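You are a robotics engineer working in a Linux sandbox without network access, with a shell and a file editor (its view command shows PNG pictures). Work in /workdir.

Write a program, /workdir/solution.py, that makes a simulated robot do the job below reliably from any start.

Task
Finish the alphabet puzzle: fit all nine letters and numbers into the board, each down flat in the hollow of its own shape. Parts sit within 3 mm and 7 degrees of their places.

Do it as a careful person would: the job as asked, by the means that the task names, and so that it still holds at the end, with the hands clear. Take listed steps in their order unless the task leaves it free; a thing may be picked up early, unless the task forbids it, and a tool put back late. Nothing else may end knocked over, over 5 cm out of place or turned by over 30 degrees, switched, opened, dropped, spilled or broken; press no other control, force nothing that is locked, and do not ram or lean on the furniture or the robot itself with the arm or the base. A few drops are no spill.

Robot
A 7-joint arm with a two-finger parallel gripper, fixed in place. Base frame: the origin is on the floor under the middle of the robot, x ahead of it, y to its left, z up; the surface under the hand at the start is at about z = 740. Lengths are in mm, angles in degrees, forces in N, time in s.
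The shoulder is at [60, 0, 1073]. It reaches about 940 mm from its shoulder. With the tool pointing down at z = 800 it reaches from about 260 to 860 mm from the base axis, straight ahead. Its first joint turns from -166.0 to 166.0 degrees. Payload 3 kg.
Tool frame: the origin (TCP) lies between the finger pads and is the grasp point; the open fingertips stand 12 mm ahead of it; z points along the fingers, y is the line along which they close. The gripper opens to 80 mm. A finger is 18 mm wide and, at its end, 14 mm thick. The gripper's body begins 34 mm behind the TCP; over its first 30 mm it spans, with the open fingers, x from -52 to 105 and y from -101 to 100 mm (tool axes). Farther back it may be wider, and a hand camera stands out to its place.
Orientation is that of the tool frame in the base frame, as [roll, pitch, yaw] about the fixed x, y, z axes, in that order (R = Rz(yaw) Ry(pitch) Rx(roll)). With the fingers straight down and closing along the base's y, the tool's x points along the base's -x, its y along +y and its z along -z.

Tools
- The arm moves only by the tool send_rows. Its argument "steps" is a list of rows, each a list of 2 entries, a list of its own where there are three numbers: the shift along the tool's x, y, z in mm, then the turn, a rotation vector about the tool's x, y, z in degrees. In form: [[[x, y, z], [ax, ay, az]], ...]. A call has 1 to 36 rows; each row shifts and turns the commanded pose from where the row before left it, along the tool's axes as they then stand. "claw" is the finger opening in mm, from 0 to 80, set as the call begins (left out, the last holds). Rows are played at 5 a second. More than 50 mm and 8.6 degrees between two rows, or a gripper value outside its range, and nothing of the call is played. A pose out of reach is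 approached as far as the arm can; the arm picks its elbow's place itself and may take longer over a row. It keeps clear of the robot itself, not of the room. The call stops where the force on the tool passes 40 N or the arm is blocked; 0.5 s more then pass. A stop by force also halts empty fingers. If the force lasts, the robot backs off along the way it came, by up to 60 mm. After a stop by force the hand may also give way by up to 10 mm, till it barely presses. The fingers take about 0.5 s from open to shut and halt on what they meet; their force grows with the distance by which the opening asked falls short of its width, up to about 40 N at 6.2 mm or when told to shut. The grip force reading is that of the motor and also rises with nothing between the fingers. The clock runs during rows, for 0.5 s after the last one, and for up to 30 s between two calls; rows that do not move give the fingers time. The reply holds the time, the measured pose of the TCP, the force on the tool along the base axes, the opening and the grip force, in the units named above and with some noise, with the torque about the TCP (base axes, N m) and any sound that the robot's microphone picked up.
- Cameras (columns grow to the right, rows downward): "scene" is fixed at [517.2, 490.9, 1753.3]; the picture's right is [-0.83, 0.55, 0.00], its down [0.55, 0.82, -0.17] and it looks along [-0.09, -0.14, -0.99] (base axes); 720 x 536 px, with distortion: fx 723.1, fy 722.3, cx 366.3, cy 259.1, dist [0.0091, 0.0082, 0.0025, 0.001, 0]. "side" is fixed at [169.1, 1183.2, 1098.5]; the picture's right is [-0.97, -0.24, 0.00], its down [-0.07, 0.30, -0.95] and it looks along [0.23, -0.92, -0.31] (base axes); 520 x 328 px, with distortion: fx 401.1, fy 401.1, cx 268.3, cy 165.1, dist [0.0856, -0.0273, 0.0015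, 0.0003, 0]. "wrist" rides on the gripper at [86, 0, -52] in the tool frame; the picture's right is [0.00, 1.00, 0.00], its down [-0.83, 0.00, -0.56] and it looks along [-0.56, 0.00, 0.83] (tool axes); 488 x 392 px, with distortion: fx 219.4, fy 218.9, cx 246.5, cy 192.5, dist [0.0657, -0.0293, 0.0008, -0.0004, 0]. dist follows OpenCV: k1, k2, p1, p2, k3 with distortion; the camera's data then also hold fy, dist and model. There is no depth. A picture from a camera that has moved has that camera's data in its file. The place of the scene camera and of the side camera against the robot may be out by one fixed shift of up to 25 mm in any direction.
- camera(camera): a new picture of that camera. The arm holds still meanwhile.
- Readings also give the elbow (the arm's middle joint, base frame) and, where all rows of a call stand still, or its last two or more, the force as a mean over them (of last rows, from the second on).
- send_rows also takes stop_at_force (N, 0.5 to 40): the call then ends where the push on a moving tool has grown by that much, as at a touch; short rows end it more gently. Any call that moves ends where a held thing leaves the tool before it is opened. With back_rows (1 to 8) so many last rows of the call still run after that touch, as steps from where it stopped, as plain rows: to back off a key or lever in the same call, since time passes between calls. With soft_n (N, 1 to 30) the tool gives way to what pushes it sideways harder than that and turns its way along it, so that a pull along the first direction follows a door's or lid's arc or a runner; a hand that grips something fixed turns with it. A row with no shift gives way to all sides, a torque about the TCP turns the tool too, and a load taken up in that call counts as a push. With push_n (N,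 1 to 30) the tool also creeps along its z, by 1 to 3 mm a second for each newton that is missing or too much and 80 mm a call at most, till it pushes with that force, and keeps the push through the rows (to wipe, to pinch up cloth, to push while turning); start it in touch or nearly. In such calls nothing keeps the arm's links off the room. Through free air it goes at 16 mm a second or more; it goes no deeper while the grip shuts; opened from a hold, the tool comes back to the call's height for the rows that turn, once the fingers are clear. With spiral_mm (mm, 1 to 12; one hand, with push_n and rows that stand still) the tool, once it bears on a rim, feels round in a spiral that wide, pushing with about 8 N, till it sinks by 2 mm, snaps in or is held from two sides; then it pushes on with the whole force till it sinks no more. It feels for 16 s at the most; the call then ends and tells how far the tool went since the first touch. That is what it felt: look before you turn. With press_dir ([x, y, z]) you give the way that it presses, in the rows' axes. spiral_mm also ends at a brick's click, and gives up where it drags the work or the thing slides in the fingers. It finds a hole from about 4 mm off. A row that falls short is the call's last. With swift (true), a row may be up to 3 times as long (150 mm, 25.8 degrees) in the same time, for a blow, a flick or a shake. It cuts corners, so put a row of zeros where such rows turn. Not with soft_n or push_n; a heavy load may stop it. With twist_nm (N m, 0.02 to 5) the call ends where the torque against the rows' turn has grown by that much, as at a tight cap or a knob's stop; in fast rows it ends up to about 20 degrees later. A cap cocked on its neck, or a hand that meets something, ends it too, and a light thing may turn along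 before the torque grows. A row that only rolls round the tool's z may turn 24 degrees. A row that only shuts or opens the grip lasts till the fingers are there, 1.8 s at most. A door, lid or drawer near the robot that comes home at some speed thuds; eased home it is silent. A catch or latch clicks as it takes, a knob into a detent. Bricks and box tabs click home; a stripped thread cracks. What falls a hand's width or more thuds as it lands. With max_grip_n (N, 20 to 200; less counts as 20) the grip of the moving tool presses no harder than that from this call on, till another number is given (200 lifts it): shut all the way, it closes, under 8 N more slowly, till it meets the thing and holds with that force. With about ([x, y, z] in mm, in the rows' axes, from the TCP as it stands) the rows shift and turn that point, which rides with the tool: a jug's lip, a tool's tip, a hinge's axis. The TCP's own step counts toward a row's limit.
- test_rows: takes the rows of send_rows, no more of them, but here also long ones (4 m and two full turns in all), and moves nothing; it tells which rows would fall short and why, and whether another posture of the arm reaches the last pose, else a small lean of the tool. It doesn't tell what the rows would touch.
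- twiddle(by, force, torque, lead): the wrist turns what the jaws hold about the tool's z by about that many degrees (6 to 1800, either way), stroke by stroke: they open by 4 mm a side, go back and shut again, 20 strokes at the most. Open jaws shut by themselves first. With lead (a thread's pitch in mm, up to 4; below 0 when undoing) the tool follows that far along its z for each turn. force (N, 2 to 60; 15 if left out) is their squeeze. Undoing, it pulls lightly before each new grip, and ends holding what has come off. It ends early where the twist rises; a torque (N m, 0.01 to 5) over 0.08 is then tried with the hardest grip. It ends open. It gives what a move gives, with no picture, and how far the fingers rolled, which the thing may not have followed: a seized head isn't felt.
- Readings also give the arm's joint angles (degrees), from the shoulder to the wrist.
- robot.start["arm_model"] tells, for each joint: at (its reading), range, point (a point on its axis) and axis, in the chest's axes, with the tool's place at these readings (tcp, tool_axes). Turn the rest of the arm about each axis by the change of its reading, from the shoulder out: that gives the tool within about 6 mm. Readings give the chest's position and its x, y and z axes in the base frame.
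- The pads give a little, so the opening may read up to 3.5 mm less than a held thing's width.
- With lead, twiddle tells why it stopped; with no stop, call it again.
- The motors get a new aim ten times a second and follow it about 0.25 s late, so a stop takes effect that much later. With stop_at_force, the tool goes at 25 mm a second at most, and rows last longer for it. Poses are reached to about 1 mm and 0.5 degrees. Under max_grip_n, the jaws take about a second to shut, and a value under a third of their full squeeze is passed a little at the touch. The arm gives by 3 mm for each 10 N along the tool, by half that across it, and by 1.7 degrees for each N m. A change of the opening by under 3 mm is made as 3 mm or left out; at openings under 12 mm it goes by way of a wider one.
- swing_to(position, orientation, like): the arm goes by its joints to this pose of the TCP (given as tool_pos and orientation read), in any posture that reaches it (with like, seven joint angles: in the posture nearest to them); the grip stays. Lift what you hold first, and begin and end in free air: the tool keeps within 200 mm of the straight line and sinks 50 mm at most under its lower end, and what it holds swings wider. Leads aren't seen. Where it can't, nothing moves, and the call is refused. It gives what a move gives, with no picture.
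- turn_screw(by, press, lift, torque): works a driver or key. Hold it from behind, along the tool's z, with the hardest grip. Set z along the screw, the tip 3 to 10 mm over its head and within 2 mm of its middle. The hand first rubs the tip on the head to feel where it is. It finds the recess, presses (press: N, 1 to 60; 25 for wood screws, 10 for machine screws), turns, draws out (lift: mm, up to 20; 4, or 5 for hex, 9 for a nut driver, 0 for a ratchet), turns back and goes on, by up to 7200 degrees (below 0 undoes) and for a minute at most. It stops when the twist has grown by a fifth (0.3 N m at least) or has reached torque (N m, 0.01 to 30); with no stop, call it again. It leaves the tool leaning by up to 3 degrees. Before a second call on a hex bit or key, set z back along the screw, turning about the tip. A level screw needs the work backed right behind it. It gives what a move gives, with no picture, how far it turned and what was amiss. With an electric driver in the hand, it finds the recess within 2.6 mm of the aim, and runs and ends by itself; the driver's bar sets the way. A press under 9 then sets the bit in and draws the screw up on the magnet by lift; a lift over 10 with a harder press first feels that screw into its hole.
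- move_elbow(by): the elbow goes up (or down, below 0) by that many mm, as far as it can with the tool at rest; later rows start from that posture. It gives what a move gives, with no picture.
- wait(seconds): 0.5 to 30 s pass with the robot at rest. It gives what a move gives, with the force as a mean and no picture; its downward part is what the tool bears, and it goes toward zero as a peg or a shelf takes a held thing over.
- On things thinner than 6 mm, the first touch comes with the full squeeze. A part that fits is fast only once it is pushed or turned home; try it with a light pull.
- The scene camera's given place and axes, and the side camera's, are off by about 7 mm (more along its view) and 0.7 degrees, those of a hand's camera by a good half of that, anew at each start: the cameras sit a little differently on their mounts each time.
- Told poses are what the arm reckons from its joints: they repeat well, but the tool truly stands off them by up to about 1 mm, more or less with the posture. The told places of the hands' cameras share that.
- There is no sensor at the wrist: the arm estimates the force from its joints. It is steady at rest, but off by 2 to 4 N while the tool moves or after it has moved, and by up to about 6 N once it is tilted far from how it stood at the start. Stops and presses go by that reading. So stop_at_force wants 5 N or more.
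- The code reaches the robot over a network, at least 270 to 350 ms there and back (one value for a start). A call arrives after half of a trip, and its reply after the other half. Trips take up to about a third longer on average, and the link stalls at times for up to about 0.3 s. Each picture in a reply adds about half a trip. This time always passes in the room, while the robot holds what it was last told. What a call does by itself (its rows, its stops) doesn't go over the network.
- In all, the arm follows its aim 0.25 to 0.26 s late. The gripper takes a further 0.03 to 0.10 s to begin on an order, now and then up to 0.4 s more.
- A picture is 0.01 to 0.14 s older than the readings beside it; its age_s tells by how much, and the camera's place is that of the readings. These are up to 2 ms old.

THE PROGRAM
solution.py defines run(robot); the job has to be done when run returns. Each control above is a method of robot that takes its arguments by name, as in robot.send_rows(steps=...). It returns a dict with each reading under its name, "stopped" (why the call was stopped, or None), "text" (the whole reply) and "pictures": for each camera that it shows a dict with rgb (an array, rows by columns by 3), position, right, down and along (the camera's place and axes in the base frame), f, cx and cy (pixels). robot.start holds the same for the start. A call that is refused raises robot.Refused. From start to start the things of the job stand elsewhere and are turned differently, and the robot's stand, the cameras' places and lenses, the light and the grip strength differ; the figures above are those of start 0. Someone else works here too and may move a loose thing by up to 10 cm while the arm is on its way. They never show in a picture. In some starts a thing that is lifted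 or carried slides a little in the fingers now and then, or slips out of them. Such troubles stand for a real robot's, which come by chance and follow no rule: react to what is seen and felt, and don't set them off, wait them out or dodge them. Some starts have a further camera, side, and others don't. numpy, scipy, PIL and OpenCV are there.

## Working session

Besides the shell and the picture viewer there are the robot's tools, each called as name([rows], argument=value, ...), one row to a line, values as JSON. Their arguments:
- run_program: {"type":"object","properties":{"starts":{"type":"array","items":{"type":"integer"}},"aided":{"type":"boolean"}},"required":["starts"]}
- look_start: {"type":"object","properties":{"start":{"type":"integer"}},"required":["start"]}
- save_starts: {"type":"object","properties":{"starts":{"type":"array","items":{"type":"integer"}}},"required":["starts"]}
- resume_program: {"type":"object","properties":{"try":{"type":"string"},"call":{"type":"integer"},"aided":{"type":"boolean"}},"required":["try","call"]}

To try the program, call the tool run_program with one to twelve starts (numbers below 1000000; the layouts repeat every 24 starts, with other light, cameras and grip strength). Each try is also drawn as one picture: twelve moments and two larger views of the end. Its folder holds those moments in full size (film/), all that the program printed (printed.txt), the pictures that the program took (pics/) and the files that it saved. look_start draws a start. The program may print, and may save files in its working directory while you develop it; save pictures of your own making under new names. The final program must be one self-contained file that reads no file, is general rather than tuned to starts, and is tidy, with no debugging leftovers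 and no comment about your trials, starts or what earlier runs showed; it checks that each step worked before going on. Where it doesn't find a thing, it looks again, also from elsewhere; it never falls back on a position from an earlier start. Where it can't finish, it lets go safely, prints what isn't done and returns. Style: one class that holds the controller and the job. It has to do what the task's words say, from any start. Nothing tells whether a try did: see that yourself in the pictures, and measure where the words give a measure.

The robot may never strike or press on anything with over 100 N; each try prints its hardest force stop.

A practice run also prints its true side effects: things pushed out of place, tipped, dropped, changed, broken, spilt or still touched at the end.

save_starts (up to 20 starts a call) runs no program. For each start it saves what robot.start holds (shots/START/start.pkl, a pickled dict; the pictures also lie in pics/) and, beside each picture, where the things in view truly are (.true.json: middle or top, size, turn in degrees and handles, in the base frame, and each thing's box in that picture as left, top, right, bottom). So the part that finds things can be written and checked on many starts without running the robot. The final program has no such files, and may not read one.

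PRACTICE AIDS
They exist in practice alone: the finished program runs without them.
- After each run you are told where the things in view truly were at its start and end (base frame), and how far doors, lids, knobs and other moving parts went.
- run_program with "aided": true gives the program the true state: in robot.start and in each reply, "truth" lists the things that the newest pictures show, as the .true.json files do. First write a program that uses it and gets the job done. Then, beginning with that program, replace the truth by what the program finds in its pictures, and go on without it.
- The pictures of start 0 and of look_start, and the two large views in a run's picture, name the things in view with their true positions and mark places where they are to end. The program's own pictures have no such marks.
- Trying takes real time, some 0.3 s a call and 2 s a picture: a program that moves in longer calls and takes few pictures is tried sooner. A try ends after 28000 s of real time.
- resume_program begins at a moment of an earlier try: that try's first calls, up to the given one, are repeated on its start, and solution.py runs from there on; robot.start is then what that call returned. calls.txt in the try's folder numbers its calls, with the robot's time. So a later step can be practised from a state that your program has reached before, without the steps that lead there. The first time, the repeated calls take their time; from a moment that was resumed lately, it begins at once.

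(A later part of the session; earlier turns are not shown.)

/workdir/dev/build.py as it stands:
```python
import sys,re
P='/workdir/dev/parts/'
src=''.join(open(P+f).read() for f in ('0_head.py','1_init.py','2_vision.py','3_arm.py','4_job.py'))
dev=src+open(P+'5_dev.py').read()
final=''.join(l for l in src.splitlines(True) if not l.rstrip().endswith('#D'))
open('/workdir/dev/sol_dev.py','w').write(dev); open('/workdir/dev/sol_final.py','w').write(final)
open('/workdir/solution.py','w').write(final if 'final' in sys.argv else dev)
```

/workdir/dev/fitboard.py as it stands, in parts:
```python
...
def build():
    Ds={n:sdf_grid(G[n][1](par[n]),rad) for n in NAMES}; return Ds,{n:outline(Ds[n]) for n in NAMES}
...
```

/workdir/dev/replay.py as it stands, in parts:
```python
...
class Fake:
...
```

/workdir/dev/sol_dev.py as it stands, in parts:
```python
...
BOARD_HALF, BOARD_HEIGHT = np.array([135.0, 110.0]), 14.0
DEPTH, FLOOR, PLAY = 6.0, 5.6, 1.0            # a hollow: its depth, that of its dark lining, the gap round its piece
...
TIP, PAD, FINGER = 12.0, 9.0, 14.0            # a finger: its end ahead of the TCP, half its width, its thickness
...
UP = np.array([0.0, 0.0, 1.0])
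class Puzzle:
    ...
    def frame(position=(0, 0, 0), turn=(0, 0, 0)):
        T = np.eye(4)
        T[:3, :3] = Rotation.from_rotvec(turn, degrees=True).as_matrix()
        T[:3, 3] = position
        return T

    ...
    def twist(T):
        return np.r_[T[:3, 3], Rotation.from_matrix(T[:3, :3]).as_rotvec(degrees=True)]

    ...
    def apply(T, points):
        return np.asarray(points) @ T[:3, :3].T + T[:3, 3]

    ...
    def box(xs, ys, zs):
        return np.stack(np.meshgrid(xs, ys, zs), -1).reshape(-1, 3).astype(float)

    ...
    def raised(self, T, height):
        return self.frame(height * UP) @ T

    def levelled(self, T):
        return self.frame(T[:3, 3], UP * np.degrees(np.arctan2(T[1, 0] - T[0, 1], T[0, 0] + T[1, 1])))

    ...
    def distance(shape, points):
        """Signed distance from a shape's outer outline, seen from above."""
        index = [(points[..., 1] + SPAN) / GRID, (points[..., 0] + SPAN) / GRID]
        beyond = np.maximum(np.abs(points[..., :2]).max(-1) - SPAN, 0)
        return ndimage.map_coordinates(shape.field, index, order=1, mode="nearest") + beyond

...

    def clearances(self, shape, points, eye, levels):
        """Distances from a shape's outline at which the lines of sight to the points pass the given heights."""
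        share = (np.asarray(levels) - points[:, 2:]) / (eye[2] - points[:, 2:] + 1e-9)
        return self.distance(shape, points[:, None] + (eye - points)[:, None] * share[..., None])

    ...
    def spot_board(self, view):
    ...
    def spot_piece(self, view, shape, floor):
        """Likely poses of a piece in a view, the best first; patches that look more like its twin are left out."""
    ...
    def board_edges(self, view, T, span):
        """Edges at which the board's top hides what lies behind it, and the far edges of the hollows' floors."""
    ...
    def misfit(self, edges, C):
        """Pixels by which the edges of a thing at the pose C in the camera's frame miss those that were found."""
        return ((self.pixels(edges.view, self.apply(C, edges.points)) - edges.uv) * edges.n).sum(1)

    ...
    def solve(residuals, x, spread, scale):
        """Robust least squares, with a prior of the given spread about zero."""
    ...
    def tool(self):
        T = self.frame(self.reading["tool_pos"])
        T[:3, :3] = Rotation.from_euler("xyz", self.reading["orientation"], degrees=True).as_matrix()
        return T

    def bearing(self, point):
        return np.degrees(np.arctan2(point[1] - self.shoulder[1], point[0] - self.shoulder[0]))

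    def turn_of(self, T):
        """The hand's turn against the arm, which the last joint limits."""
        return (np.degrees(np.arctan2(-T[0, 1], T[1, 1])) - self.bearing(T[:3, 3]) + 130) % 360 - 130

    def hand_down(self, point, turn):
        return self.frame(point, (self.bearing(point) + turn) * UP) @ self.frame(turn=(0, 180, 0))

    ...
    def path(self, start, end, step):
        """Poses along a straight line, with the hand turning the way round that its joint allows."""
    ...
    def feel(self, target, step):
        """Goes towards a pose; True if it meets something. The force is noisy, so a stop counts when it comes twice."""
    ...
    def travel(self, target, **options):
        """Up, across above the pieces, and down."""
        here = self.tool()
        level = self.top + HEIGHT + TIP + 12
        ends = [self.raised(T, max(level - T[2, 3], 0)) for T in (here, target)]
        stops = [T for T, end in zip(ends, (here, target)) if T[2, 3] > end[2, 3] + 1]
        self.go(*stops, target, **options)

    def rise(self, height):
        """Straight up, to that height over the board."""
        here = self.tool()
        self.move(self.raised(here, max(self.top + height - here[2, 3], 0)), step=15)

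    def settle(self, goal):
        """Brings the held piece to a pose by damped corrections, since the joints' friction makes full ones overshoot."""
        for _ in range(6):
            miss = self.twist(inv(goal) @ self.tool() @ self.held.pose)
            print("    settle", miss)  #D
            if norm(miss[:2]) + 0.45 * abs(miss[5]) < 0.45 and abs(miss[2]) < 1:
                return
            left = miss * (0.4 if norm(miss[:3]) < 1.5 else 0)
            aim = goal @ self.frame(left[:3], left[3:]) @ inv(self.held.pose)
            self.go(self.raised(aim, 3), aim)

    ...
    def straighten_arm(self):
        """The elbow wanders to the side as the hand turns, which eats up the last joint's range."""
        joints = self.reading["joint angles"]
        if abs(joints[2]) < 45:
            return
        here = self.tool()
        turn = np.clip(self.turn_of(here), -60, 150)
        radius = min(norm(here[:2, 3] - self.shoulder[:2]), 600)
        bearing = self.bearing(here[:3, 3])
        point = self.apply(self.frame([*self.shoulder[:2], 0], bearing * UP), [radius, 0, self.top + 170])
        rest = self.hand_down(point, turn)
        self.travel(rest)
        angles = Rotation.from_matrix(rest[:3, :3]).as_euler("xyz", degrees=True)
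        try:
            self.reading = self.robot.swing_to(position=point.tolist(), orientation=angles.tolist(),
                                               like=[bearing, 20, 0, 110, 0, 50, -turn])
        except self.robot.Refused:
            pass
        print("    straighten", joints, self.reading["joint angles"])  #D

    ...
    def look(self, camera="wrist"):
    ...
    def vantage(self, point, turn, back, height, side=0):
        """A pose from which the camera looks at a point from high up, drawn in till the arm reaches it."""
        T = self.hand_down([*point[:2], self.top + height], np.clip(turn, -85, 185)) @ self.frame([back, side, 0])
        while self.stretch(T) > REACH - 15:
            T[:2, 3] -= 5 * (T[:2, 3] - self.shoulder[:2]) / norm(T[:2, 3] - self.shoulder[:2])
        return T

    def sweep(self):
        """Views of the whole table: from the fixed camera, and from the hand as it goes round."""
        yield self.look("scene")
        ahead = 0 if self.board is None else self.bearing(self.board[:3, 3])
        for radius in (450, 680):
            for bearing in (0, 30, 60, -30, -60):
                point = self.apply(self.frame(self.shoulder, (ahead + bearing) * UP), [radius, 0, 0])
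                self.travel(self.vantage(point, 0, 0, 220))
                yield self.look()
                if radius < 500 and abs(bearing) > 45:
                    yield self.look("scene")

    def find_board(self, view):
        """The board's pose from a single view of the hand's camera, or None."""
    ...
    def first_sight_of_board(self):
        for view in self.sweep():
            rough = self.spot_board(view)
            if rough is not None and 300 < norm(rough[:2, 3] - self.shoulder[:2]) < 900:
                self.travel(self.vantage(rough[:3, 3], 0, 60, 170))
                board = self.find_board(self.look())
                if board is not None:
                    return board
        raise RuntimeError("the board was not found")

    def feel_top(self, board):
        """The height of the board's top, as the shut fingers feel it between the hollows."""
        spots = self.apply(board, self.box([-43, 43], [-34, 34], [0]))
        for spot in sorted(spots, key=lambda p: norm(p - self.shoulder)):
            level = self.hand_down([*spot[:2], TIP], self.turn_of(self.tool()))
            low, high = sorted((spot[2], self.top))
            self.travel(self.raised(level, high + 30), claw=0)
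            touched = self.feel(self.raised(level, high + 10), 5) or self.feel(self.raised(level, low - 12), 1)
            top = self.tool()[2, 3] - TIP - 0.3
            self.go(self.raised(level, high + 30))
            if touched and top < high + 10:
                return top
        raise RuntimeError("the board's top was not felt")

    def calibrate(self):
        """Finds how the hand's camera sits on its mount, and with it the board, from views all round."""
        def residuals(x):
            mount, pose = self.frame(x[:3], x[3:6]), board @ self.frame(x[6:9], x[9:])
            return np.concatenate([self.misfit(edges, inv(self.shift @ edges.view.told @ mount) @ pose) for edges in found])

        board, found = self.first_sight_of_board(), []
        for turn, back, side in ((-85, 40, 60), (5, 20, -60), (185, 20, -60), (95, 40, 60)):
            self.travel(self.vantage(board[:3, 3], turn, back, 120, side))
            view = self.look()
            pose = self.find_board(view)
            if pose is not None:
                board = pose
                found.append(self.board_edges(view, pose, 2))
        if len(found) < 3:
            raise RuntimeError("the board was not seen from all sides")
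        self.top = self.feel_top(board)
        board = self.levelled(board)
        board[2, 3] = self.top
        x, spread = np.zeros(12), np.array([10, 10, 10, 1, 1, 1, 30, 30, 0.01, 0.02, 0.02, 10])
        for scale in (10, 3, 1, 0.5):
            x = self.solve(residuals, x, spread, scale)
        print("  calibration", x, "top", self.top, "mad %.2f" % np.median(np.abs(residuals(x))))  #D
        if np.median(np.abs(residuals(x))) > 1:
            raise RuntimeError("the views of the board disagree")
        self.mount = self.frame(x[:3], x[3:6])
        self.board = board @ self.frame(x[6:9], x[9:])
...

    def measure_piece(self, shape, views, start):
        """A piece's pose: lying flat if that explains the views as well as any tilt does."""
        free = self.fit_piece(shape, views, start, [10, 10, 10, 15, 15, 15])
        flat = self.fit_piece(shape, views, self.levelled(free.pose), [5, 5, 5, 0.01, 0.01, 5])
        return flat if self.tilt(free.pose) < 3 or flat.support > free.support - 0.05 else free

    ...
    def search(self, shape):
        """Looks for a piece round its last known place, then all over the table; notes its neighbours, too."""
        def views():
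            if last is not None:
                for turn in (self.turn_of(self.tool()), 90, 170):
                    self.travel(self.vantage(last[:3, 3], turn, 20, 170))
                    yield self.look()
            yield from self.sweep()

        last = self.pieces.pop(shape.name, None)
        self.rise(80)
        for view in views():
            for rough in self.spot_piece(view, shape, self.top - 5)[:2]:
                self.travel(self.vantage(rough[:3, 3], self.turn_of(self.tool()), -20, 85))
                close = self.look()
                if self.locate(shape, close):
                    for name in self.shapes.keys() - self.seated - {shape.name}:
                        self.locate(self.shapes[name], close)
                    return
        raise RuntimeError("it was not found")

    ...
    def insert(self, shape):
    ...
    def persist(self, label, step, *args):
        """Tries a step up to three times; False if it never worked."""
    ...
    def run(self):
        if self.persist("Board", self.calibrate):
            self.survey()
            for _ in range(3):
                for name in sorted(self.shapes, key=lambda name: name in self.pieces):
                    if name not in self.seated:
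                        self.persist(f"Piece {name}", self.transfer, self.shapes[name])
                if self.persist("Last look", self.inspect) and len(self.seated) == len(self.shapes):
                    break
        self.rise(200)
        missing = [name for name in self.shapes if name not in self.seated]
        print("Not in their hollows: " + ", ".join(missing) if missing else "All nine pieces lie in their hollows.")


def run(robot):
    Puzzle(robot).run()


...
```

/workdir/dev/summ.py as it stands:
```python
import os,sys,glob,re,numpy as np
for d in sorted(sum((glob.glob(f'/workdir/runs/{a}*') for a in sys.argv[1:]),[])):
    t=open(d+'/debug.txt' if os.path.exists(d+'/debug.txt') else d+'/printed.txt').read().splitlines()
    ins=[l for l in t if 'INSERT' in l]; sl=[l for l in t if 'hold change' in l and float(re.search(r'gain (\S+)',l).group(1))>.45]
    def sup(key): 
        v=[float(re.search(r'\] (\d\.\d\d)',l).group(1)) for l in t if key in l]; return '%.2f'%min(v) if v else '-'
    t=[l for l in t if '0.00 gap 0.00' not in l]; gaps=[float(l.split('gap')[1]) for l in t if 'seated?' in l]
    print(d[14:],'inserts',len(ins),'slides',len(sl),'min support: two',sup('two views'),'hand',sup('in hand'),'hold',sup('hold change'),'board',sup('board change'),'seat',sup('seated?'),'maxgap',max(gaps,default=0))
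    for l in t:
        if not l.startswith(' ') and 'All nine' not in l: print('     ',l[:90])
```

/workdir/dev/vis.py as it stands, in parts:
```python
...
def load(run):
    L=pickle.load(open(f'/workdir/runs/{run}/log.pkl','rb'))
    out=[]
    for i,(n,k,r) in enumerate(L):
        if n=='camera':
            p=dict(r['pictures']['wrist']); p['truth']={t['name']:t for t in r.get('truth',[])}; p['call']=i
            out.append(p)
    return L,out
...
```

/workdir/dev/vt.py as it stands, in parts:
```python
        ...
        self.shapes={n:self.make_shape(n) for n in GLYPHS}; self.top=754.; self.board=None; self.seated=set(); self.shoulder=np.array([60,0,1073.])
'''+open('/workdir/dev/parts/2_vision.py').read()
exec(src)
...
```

```bash
cd /workdir/dev && python summ.py 013 | grep -v "held thing"; cat > t_moves.py <<'E'
"""when things moved by themselves, from the logged truth"""
import pickle,sys,glob,numpy as np
for d in sorted(sum((glob.glob(f'/workdir/runs/{a}*') for a in sys.argv[1:]),[])):
    L=pickle.load(open(d+'/log.pkl','rb')); last={}; 
    for i,(n,k,r) in enumerate(L):
        if isinstance(r,str): continue
        for t in r.get('truth',[]):
            if 'tray' in t['name']: continue
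            c=np.array(t['centre']); p=last.get(t['name'])
            if p is not None and np.linalg.norm(c-p[0])>8 and abs(c[2]-p[0][2])<1 and c[2]<754: print(d[14:],t['name'],'calls',p[1],i,'clock',p[3],r['clock'],c-p[0],t['yaw']-p[2])
            last[t['name']]=(c,i,t['yaw'],r['clock'])
E
python t_moves.py 010 011 012 013; head -40 ../runs/013_start34/debug.txt | cut -c1-130
```

```text
013_start24 inserts 9 slides 2 min support: two 0.79 hand 0.87 hold 0.81 board 0.00 seat 0.68 maxgap 2.0
013_start25 inserts 11 slides 0 min support: two 0.78 hand 0.83 hold 0.78 board 0.87 seat 0.74 maxgap 2.59
013_start26 inserts 10 slides 0 min support: two 0.80 hand 0.82 hold 0.79 board 0.88 seat 0.60 maxgap 2.32
013_start27 inserts 12 slides 0 min support: two 0.78 hand 0.77 hold 0.90 board 0.95 seat 0.68 maxgap 1.44
013_start28 inserts 10 slides 1 min support: two 0.81 hand 0.80 hold 0.84 board 0.87 seat 0.71 maxgap 1.91
013_start29 inserts 13 slides 0 min support: two 0.72 hand 0.86 hold 0.63 board 0.77 seat 0.62 maxgap 2.6
013_start30 inserts 10 slides 0 min support: two 0.73 hand 0.81 hold 0.83 board 0.00 seat 0.77 maxgap 2.88
013_start31 inserts 9 slides 1 min support: two 0.00 hand 0.76 hold 0.79 board 0.86 seat 0.70 maxgap 2.31
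013_start32 inserts 10 slides 0 min support: two 0.77 hand 0.77 hold 0.87 board 0.94 seat 0.79 maxgap 3.5
013_start33 inserts 11 slides 0 min support: two 0.71 hand 0.87 hold 0.83 board 0.89 seat 0.70 maxgap 1.87
013_start34 inserts 9 slides 0 min support: two 0.72 hand 0.84 hold 0.83 board 0.02 seat 0.69 maxgap 2.15
013_start35 inserts 11 slides 1 min support: two 0.81 hand 0.85 hold 0.79 board 0.81 seat 0.71 maxgap 2.13
  piece Board t 0.0 [73.9, -30.7, 10.7, 147.5, 6.2, 63.0, 80.4]
    [pic 1]
    [pic 3]
    board [412.22 534.19 756.23   0.13  -0.11 -47.52] 0.85
    [pic 5]
    board [408.97 529.56 756.22  -0.18  -0.18 -47.52] 0.93
    [pic 7]
    board [411.64 534.14 756.     0.12  -0.02 -47.49] 0.91
    [pic 9]
    board [404.5  532.73 755.97  -0.21   0.01 -47.49] 0.83
    [pic 11]
    board [407.31 536.93 756.05   0.07   0.2  -47.51] 0.81
    stopped: stopped in row 16: the force on the tool changed by as much as was asked; the commanded pose now lies on the row's li
    stopped: stopped in row 4: the force on the tool changed by as much as was asked; the commanded pose now lies on the row's lin
  calibration [ 2.84 -2.74  0.87  0.16  0.    0.06  3.17 -1.98  0.   -0.03  0.01 -0.03] top 753.6 mad 0.13
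  piece Piece b t 38.8 [40.2, 34.0, 13.3, 116.1, -14.0, 31.1, -90.1]
    [pic 18]
    locate b ['0.96'] [ 131.33  735.4   743.48   -0.     -0.   -104.93]
    plan True (0, array([ 80., 165.]), 50.0, np.float64(-1.0), np.float64(39.0), array([-0., -8.]), array([660., 550.]))
    [pic 20]
    two views [-0.09 -0.1   0.06  0.    0.    0.02] 0.88
    at grasp [-0.01 -0.33  0.44  0.2  -0.   -0.31]
    closed 37.9 38.99416576940813 36.2
    [pic 23]
    in hand [-0.11 -0.36 -0.04  0.11  0.02 -0.21] 0.96
    [pic 26]
    hold change [-0.03 -0.23 -0.17 -0.15  0.01  0.14] 0.93 gap 0.37 gain 0.08 37.9
    board change [ 0.8  -1.39 -0.02  0.03 -0.01 -0.02] 0.02
    [pic 28]
    board [323.35 487.92 753.11   0.74  -0.41 135.77] 0.35
    [pic 30]
    board [323.31 488.94 753.63  -0.07   0.08 -44.17] 0.74
    [pic 32]
    hold change [ 0.04 -0.26 -0.21 -0.05 -0.13  0.19] 0.98 gap 0.42 gain 0.14 37.9
    board change [ 0.15  0.12  0.29  0.09 -0.04 -0.01] 0.90
    [pic 35]
    hold change [ 0.03 -0.26 -0.18 -0.11 -0.13  0.18] 0.96 gap 0.42 gain 0.11 37.9
    board change [-0.07  0.09 -0.02  0.   -0.   -0.02] 0.91
    settle [-0.14  0.21  0.5  -0.16 -0.1   0.12]
    stopped: stopped in row 13: the force on the tool changed by as much as was asked; the commanded pose now lies on the row's liTraceback (most recent call last):
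  File "/workdir/dev/t_moves.py", line 11, in <module>
    last[t['name']]=(c,i,t['yaw'],r['clock'])
                                  ~^^^^^^^^^
KeyError: 'clock'
```

```bash
cd /workdir/dev && sed -i "s/r\['clock'\]/r.get('clock')/g" t_moves.py && python t_moves.py 010 011 012 013; grep -B3 -A8 "board change.*\] 0.00" ../runs/013_start{24,30}/debug.txt | cut -c20-150; grep -c INSERT ../runs/013_start29/debug.txt; grep -h "INSERT" ../runs/01[23]_*/debug.txt | awk -F'[][]' '{split($2,a," "); if (a[3]>2.5) print "RIM " $0}' | cut -c1-120
```

```text
010_start19 orange small letter calls 15 16 clock 36.8 42.1 [30. -4.  0.] -3.0
011_start14 blue small letter calls 37 38 clock 80.4 83.9 [-18. -48.   0.] 2.0
011_start6 blue small letter calls 32 33 clock None 73.5 [-31. -54.   0.] 2.0
012_start16 purple number calls 126 127 clock None 255.8 [-47.  28.   0.] 4.0
012_start17 blue number calls 90 91 clock None 176.4 [-73. -33.   0.] -9.0
012_start17 blue number calls 101 102 clock None 193.0 [13. 19.  0.] 46.0
012_start21 green capital letter calls 176 177 clock None 335.4 [-35. -70.   0.] 7.0
013_start24 puzzle board calls 11 12 clock None 28.7 [-16. -51.   0.] 0.0
013_start27 blue small letter calls 34 35 clock None 75.4 [ 50. -17.   0.] 0.0
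013_start31 blue number calls 125 126 clock None 229.0 [-59. -28.   0.] -12.0
013_start34 puzzle board calls 11 12 clock None 29.6 [-65. -33.   0.] 2.0
013_start34 puzzle board calls 12 13 clock 29.6 31.8 [-20. -11.   0.] 2.0
/debug.txt-    in hand [-0.23 -0.68 -0.01 -0.03  0.05  0.34] 1.00
/debug.txt-    [pic 26]
/debug.txt-    hold change [ 0.02 -0.22 -0.15 -0.09 -0.15  0.1 ] 0.95 gap 0.35 gain 0.10 38.1
/debug.txt:    board change [-0.   -0.    0.    0.01 -0.01 -0.  ] 0.00
/debug.txt-    [pic 28]
/debug.txt-    board [438.67 393.59 754.05   0.06   0.11 -42.66] 0.79
/debug.txt-    [pic 30]
/debug.txt-    hold change [-0.11  0.04 -0.03  0.09  0.31 -0.17] 0.97 gap 0.22 gain 0.15 38.1
/debug.txt-    board change [ 0.01 -0.13  0.33 -0.02 -0.11  0.05] 0.92
/debug.txt-    [pic 33]
/debug.txt-    hold change [-0.06 -0.1  -0.11  0.12  0.06 -0.13] 0.95 gap 0.25 gain 0.07 38.1
/debug.txt-    board change [ 0.46  0.06 -0.24  0.   -0.01 -0.02] 0.94

/debug.txt-    board change [ 0.1  -0.3  -0.13  0.    0.    0.14] 1.00
/debug.txt-    [pic 182]
/debug.txt-    hold change [-0.27  0.19 -0.25  0.28  0.16 -0.02] 0.93 gap 0.52 gain 0.19 51.2
/debug.txt:    board change [-0.    0.    0.02 -0.   -0.   -0.  ] 0.00
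/debug.txt-    settle [ 0.5  -0.49 -0.2   0.05  0.02 -0.15]
/debug.txt-    settle [ 0.38 -0.06 -0.1   0.11  0.1  -0.15]
/debug.txt-    settle [-0.1   0.28  0.11 -0.06 -0.14  0.15]
/debug.txt-    INSERT (0, 0) [-0.18  0.67  0.2   0.15 -0.18  0.17] tool [-0.5  -0.45]
/debug.txt-    [pic 188]
/debug.txt-    seated? C [ 0.23  0.1   0.02 -0.05 -0.11 -0.11] 0.91 gap 0.30
/debug.txt-  piece Last look t 355.4 [0.9, 60.5, -11.3, 64.9, 3.3, 59.1, -63.6]
/debug.txt-    [pic 191]
13
RIM     INSERT (0, 0) [ 0.58 -0.11  4.52  0.    0.    0.44] tool [ 1.2  -0.16]
RIM     INSERT (0, 0) [ 0.1  -0.18  4.26  0.    0.   -0.05] tool [0.77 0.11]
RIM     INSERT (0, 0) [ 0.2  -0.47  5.17 -0.04  0.06 -0.21] tool [ 0.49 -0.2 ]
RIM     INSERT (0, 0) [0.03 0.24 4.7  0.25 0.05 0.05] tool [0.29 0.01]
RIM     INSERT (0, 0) [ 0.39  0.32  4.47  0.08  0.2  -0.23] tool [0.33 0.37]
RIM     INSERT (0, 0) [ 0.03  0.87  5.1  -0.01 -0.1   0.06] tool [0.87 0.04]
RIM     INSERT (0, 0) [-0.16  0.34  4.56  0.1   0.05  0.15] tool [ 0.37 -0.18]
RIM     INSERT (0, 0) [-0.07 -0.25  4.57 -0.19  0.29  0.29] tool [ 0.1  -0.25]
RIM     INSERT (0, 0) [-0.29  0.24  4.38  0.01  0.09  0.09] tool [0.31 0.26]
RIM     INSERT (0, -0.8) [-0.03 -0.93  4.74  0.01  0.09 -0.41] tool [ 0.04 -0.91]
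RIM     INSERT (0, 0) [-0.13  0.05  6.84 -0.05  0.08  0.01] tool [-0.01  0.13]
RIM     INSERT (0, 0) [ 0.01  0.18  5.19  0.14  0.06 -0.1 ] tool [ 0.18 -0.  ]
RIM     INSERT (0, 0) [-0.07  0.51  5.5  -0.04 -0.1   0.  ] tool [-0.17 -0.5 ]
RIM     INSERT (0, 0) [-0.79  0.45  5.34 -0.03 -0.05  0.02] tool [ 1.18 -0.04]
RIM     INSERT (0, 0) [-0.85  0.11  5.05 -0.03 -0.05  0.4 ] tool [1.15 0.29]
RIM     INSERT (0, 0) [ 0.24  0.49  4.83 -0.   -0.08 -0.28] tool [0.49 0.26]
RIM     INSERT (0, 0) [-0.28  0.13  4.46 -0.13  0.14 -0.16] tool [ 0.21 -0.26]
RIM     INSERT (0, 0) [-0.36  0.19  4.95  0.01  0.02  0.12] tool [ 0.16 -0.38]
RIM     INSERT (0, 0) [0.   0.31 4.73 0.01 0.02 0.12] tool [ 0.29 -0.01]
RIM     INSERT (0, 0) [-0.85  0.04  3.92 -0.02  0.15 -0.1 ] tool [ 0.04 -0.86]
RIM     INSERT (0, 0) [-0.46 -0.16  3.59 -0.02  0.15 -0.1 ] tool [-0.16 -0.47]
```

```bash
cd /workdir/dev && cat > t_bias.py <<'E'
import pickle,sys,glob,re,numpy as np
from scipy.spatial.transform import Rotation as R
np.set_printoptions(precision=2,suppress=True)
rows=[]
for d in sorted(sum((glob.glob(f'/workdir/runs/{a}*') for a in sys.argv[1:]),[])):
    L=pickle.load(open(d+'/log.pkl','rb')); T={}
    for n,k,r in L:
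        if not isinstance(r,str):
            for t in r.get('truth',[]): T[t['name']]=t
    P={k:np.array(t['centre'][:2]) for k,t in T.items() if 'letter' in k or 'number' in k}
    if any(T[k]['centre'][2]!=757 for k in P): continue
    # last opening near each piece
    ax={}
    for n,k,r in L:
        if n=='send_rows' and k.get('claw',0)>20 and len(k['steps'])==4 and r['tool_pos'][2]<780:
            name=min(P,key=lambda q:np.linalg.norm(P[q]-r['tool_pos'][:2])); M=R.from_euler('xyz',r['orientation'],degrees=True).as_matrix()
            y=M[:2,1]/np.linalg.norm(M[:2,1]); ax[name]=(np.array([-y[1],y[0]]),y,M[:,0])
            assert ax[name][0]@M[:2,0]>0
    rows.append((P,ax))
names=sorted(rows[0][0]); z=np.array([[complex(*P[n]) for n in names] for P,_ in rows]); z-=z.mean(1,keepdims=True); m=z[0]
for _ in range(3):
    rot=(z*m.conj()).sum(1); rot/=abs(rot); m=(z/rot[:,None]).mean(0)
e=z-m*rot[:,None]; out=[]; rad=[]
for (P,ax),er in zip(rows,e):
    o=[[np.array([q.real,q.imag])@a for a in ax[n][:2]] for n,q in zip(names,er) if n in ax]; out+=o; rad.append(np.mean(o,0))
out=np.array(out); print(len(out),'mean in tool x,y',out.mean(0),'std',out.std(0),'per run std',np.std(rad,0))
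E
python t_bias.py 010 011 012 013
```

```text
288 mean in tool x,y [ 0.14 -0.02] std [0.45 0.37] per run std [0.14 0.11]
```

```bash
cd /workdir/dev && python - <<'E'
import pickle,glob,numpy as np
np.set_printoptions(precision=0,suppress=True)
for d in sorted(glob.glob('/workdir/runs/01[23]*')):
    s=pickle.load(open(d+'/log.pkl','rb'))[0][2]; b=np.array([t for t in s['truth'] if 'board' in t['name']][0]['centre']); c=np.array(s['pictures']['scene']['position'])
    u=(b[:2]-[60,0])/np.linalg.norm(b[:2]-[60,0]); A=np.array([u,[-u[1],u[0]]])
    print(d[14:],'board r',np.linalg.norm(b[:2]-[60,0]).round(),'cam',A@(c[:2]-[60,0]),c[2].round(),'tool',A@(np.array(s['tool_pos'][:2])-[60,0]),s['tool_pos'][2],np.array(s['orientation']))
E
```

```text
012_start15 board r 536.0 cam [618.  74.] 1736.0 tool [ 399. -209.] 1041.3 [180.   0. 180.]
012_start16 board r 703.0 cam [ 631. -254.] 1702.0 tool [ 399. -273.] 997.1 [ 180.    0. -180.]
012_start17 board r 666.0 cam [791. 163.] 1725.0 tool [ 336. -118.] 1001.6 [-180.    0.  180.]
012_start18 board r 518.0 cam [472. -95.] 1752.0 tool [ 375. -217.] 986.4 [-180.    0. -180.]
012_start20 board r 552.0 cam [ 407. -142.] 1737.0 tool [ 339. -188.] 1051.2 [-180.    0.  180.]
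012_start21 board r 621.0 cam [448.  98.] 1789.0 tool [ 184. -296.] 1025.3 [ 180.    0. -180.]
012_start23 board r 643.0 cam [ 408. -246.] 1701.0 tool [373. 219.] 1038.8 [-180.    0. -180.]
012_start9 board r 545.0 cam [374. -85.] 1751.0 tool [335. 281.] 1022.0 [-180.    0.  180.]
013_start24 board r 595.0 cam [ 586. -120.] 1756.0 tool [ 301. -185.] 1073.3 [180.   0. 180.]
013_start25 board r 521.0 cam [639. -97.] 1734.0 tool [368. 227.] 991.3 [ 180.    0. -180.]
013_start26 board r 627.0 cam [746.  39.] 1748.0 tool [418. 178.] 1057.8 [-180.    0. -180.]
013_start27 board r 586.0 cam [583. 302.] 1704.0 tool [425. 288.] 1081.0 [ 180.    0. -180.]
013_start28 board r 596.0 cam [ 397. -177.] 1724.0 tool [ 308. -124.] 1059.1 [-180.    0.  180.]
013_start29 board r 684.0 cam [ 430. -222.] 1718.0 tool [333. 186.] 1061.6 [180.   0. 180.]
013_start30 board r 671.0 cam [727. 180.] 1733.0 tool [ 309. -316.] 1086.3 [-180.    0.  180.]
013_start31 board r 673.0 cam [773.  33.] 1748.0 tool [517.  42.] 1007.4 [180.   0. 180.]
013_start32 board r 707.0 cam [764.  33.] 1793.0 tool [ 333. -368.] 1072.7 [-180.    0. -180.]
013_start33 board r 545.0 cam [608.  74.] 1740.0 tool [350.  87.] 1084.3 [-180.    0. -180.]
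013_start34 board r 637.0 cam [708. 250.] 1729.0 tool [333. 182.] 1077.1 [180.   0. 180.]
013_start35 board r 683.0 cam [489.  70.] 1745.0 tool [394. 239.] 1009.8 [-180.    0.  180.]
```

```bash
cd /workdir/dev && python - <<'E'
def rep(a,b):
    global s
    assert s.count(a)==1,(a,s.count(a)); s=s.replace(a,b)
p='parts/3_arm.py'; s=open(p).read()
rep('''    def turn_of(self, T):''','''    def polar(self, bearing, radius, height):
        """A point by its bearing and distance from the shoulder and its height over the board."""
        return self.apply(self.frame([*self.shoulder[:2], self.top], bearing * UP), [radius, 0, height])

    def turn_of(self, T):''')
rep('''        point = self.apply(self.frame([*self.shoulder[:2], 0], bearing * UP), [radius, 0, self.top + 170])
''','''        point = self.polar(bearing, radius, 170)
''')
rep('''    def settle(self, goal):''','''    def park(self):
        """Draws the hand back, out of the fixed camera's sight of the table."""
        self.travel(self.hand_down(self.polar(self.bearing(self.tool()[:3, 3]), 330, 250), 0))

    def settle(self, goal):''')
open(p,'w').write(s)

p='parts/4_job.py'; s=open(p).read()
rep('''        yield self.look("scene")
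        ahead = 0 if self.board is None else self.bearing(self.board[:3, 3])
''','''        self.park()
        yield self.look("scene")
        ahead = self.bearing((self.tool() if self.board is None else self.board)[:3, 3])
''')
rep('''                point = self.apply(self.frame(self.shoulder, (ahead + bearing) * UP), [radius, 0, 0])
                self.travel(self.vantage(point, 0, 0, 220))
''','''                self.travel(self.vantage(self.polar(ahead + bearing, radius, 0), 0, 0, 220))
''')
old=s[s.index("    def feel_top(self, board):"):s.index("    def measure_piece(")]
rep(old,'''    def feel_top(self, board):
        """A point of the board's top between the hollows, as the shut fingers feel it."""
        spot = min(self.apply(board, self.box([-43, 43], [-34, 34], [0])), key=lambda p: norm(p - self.shoulder))
        level = self.hand_down([*spot[:2], TIP], self.turn_of(self.tool()))
        low, high = sorted((spot[2], self.top))
        self.travel(self.raised(level, high + 35), claw=0)
        if self.feel(self.raised(level, high + 12), 4) or not self.feel(self.raised(level, low - 12), 1):
            raise RuntimeError("its top was not felt where it was seen")
        touch = self.tool()[:3, 3] - (TIP + 0.3) * UP
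        self.rise(60)
        return touch

    def calibrate(self):
        """Finds how the hand's camera sits on its mount, and with it the board, from a touch and views all round."""
        def misfits(x):
            mount, pose = self.frame(x[:3], x[3:6]), board @ self.frame(x[6:9], x[9:])
            return [self.misfit(edges, inv(self.shift @ edges.view.told @ mount) @ pose) for edges in found]

        board, found = self.first_sight_of_board(), []
        touch = self.feel_top(board)
        for turn, back, side in ((-85, 40, 60), (5, 20, -60), (95, 40, 60), (185, 20, -60)):
            self.travel(self.vantage(board[:3, 3], turn, back, 120, side), claw=80)
            view = self.look()
            pose = self.find_board(view)
            if pose is not None:
                board = pose
                found.append(self.board_edges(view, pose, 2))
        if len(found) < 3:
            raise RuntimeError("it was not seen from all sides")
        board = self.levelled(board)
        board[2, 3] = touch[2]
        x, spread = np.zeros(12), np.array([10, 10, 10, 1, 1, 1, 30, 30, 0.01, 0.02, 0.02, 10])
        for scale in (10, 3, 1, 0.5):
            x = self.solve(lambda x: np.concatenate(misfits(x)), x, spread, scale)
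        print("  calibration", x, "top", touch[2], "mad", np.array([np.median(np.abs(r)) for r in misfits(x)]))  #D
        agreed = all(np.median(np.abs(r)) < 0.6 for r in misfits(x))
        board = board @ self.frame(x[6:9], x[9:])
        if not agreed or self.below_top(self.apply(inv(board), touch), 3):
            raise RuntimeError("it moved while it was measured")
        self.mount, self.board, self.top = self.frame(x[:3], x[3:6]), board, touch[2]

    def survey(self):
        """Places the fixed camera by the board, and notes where it shows the pieces."""
        self.park()
        view = self.look("scene")
        rough = self.spot_board(view)
        if rough is not None and norm(rough[:3, 3] - self.board[:3, 3]) < 60:
            fit = self.fit(self.board_edges, [view], rough, [10, 10, 0.1, 0.1, 0.1, 3], (4, 3, 2))
            self.scene_mount = inv(view.told) @ self.board @ inv(fit.pose) @ view.pose
            view.pose = view.told @ self.scene_mount
        for name, shape in self.shapes.items():
            for pose in self.spot_piece(view, shape, self.top - 10)[:1]:
                self.pieces[name] = pose
        print("  survey", {k: self.twist(v)[[0, 1, 5]].round().tolist() for k, v in self.pieces.items()})  #D

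''')
rep('''        if self.persist("Board", self.calibrate):
            self.survey()
''','''        if self.persist("Board", self.calibrate) and self.persist("Survey", self.survey):
''')
rep('raise RuntimeError("the board was not found")','raise RuntimeError("it was not found")')
open(p,'w').write(s)

p='parts/2_vision.py'; s=open(p).read()
rep('''    def clearances(self, shape''','''    def below_top(self, points, margin):
        """Whether points in the board's frame lie over a hollow, beside the board, or within a margin of either."""
        hollow = np.min([self.distance(s, points - s.cell[:3, 3]) for s in self.shapes.values()], 0) < PLAY + margin
        return hollow | (np.abs(points[..., :2]) > BOARD_HALF - margin).any(-1)

    def clearances(self, shape''')
open(p,'w').write(s)
E
python - <<'E'
import sys; sys.path.insert(0,'/workdir/dev')
import subprocess; subprocess.run('cd /workdir/dev && python build.py',shell=True)
import sol_dev as S, pickle, numpy as np
from replay import Fake
K=S.Puzzle(Fake(pickle.load(open('/workdir/runs/013_start24/log.pkl','rb'))))
for p in ([43,34,0],[0,0,0],[140,0,0]):
    try: print(K.below_top(np.array(p,float),3))
    except Exception as e: print('ERR',e)
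E
```

```text
ERR input and output rank must be > 0
ERR input and output rank must be > 0
ERR input and output rank must be > 0
```

```bash
cd /workdir/dev; cat build.py; wc -l parts/*; cat parts/0_head.py parts/1_init.py
```

```text
import sys,re
P='/workdir/dev/parts/'
src=''.join(open(P+f).read() for f in ('0_head.py','1_init.py','2_vision.py','3_arm.py','4_job.py'))
dev=src+open(P+'5_dev.py').read()
final=''.join(l for l in src.splitlines(True) if not l.rstrip().endswith('#D'))
open('/workdir/dev/sol_dev.py','w').write(dev); open('/workdir/dev/sol_final.py','w').write(final)
open('/workdir/solution.py','w').write(final if 'final' in sys.argv else dev)
   48 parts/0_head.py
   18 parts/1_init.py
  372 parts/2_vision.py
  233 parts/3_arm.py
  393 parts/4_job.py
   35 parts/5_dev.py
 1099 total
"""Fits the nine letters and numbers of the alphabet puzzle into their hollows.

Poses are 4 x 4 matrices in the base frame (mm, degrees). A piece's frame lies in the middle of its underside, the
board's frame in the middle of its top. Both are measured by fitting their outlines to the wrist camera's pictures.
"""
from types import SimpleNamespace

import cv2
import numpy as np
from numpy.linalg import inv, norm
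from scipy import ndimage
from scipy.spatial.transform import Rotation

# Colour, place on the board and pen strokes of each piece. A stroke runs through points (x, y) and along
# elliptic arcs (x, y, x radius, y radius, first angle, last angle).
GLYPHS = {
    "b": ("orange", (-0.5, 0), [[(0.5, -8, 13, 13, 0, 360)], [(-13.5, -21), (-13.5, 21)]]),
    "a": ("red", (-85.5, 0), [[(-0.5, 0, 13, 13, 0, 360)], [(13.5, -14), (13.5, 14)]]),
    "c": ("blue", (84.5, 0), [[(3, 0, 14, 14.5, 55, 305)]]),
    "B": ("yellow", (0.5, 69), [[(-14.5, -21), (-14.5, 21), (0.5, 10.5, 11, 10.5, 90, -90), (-14.5, 0),
                                 (2.5, -10.5, 12, 10.5, 90, -90), (-14.5, -21)]]),
    "2": ("blue", (0.5, -69), [[(-0.5, 9.5, 12.5, 11.5, 160, -45), (-13.5, -21), (13.5, -21)]]),
    "A": ("pink", (-86, 69), [[(-18, -21), (0, 21), (18, -21)], [(-12.9, -9), (12.9, -9)]]),
    "1": ("purple", (-85, -69), [[(-12, 12), (0, 21), (0, -21)], [(-12, -21), (12, -21)]]),
    "3": ("red", (86, -69), [[(-1, 10.5, 12, 10.5, 150, -90), (-1, -10.5, 13.5, 10.5, 90, -150)]]),
    "C": ("green", (85, 69), [[(3, 0, 19, 21, 48, 312)]]),
}
# Hue, its tolerance, the least saturation and the least brightness.
COLOURS = {"pink": (333, 17, 0.30, 0.10), "red": (0, 11, 0.48, 0.15), "orange": (19, 9, 0.60, 0.15),
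           "yellow": (46, 9, 0.56, 0.15), "green": (125, 40, 0.25, 0.06), "blue": (226, 14, 0.50, 0.06),
           "purple": (275, 26, 0.28, 0.06)}
GAMMA = 1.9                                   # from pixel values to light, in which blur leaves edges in place
GLANCE = np.radians(22)                       # a side that is seen more flatly than this acts as a mirror
STROKE, HEIGHT, CHAMFER = 6.0, 18.0, 1.0      # a piece: half the width of its strokes, its height, its edges
BOARD_HALF, BOARD_HEIGHT = np.array([135.0, 110.0]), 14.0
DEPTH, FLOOR, PLAY = 6.0, 5.6, 1.0            # a hollow: its depth, that of its dark lining, the gap round its piece
TABLE = 740.0                                 # rough height; the board's true height is felt
GRID, SPAN = 0.25, 45.0                       # step and half size of a shape's distance field
TIP, PAD, FINGER = 12.0, 9.0, 14.0            # a finger: its end ahead of the TCP, half its width, its thickness
BITE = 8.5                                    # how far the fingers reach down a piece's side
WRIST_BACK, WRIST_SIDE, REACH = 207.0, 88.0, 710.0   # the wrist's middle from the TCP, and at most from the shoulder
TURNS = (-100.0, 198.0)                       # usable turns of the hand; at 0 the camera is on the robot's side
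LEANS = (0, 8, -8, 15, -15, 22, 29, 36)        # leans about the closing line, which add to the reach
# Shifts from a hollow's middle at which a piece is offered to it, one after the other.
OFFERS = ((0, 0), (0, 0), (0, -0.8), (0.8, 0), (0, 0.8), (-0.8, 0), (1, -1), (-1, -1), (-1, 1), (1, 1))
UP = np.array([0.0, 0.0, 1.0])


class Puzzle:
    def __init__(self, robot):
        self.robot = robot
        self.reading = robot.start
        self.shoulder = self.reading["chest position"] + np.array(robot.start["arm_model"]["point"][1])
        self.camera_seat = inv(self.tool()) @ self.make_view(robot.start["pictures"]["wrist"]).told
        self.sightings = []     # the tool's pose and the camera's told place at each of the hand's pictures
        self.shift = np.eye(4)  # from the frame of those places to that of the readings
        self.mount, self.scene_mount = np.eye(4), np.eye(4)     # corrections to the cameras' told poses
        self.shapes = {name: self.make_shape(name) for name in GLYPHS}
        self.grips = {name: self.find_grips(shape) for name, shape in self.shapes.items()}
        self.top = TABLE + BOARD_HEIGHT
        self.board = None
        self.pieces = {}        # last known poses
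        self.seated, self.handled = set(), set()
        self.vacated = []       # flat spots on which a piece has lain
        self.held = None
```

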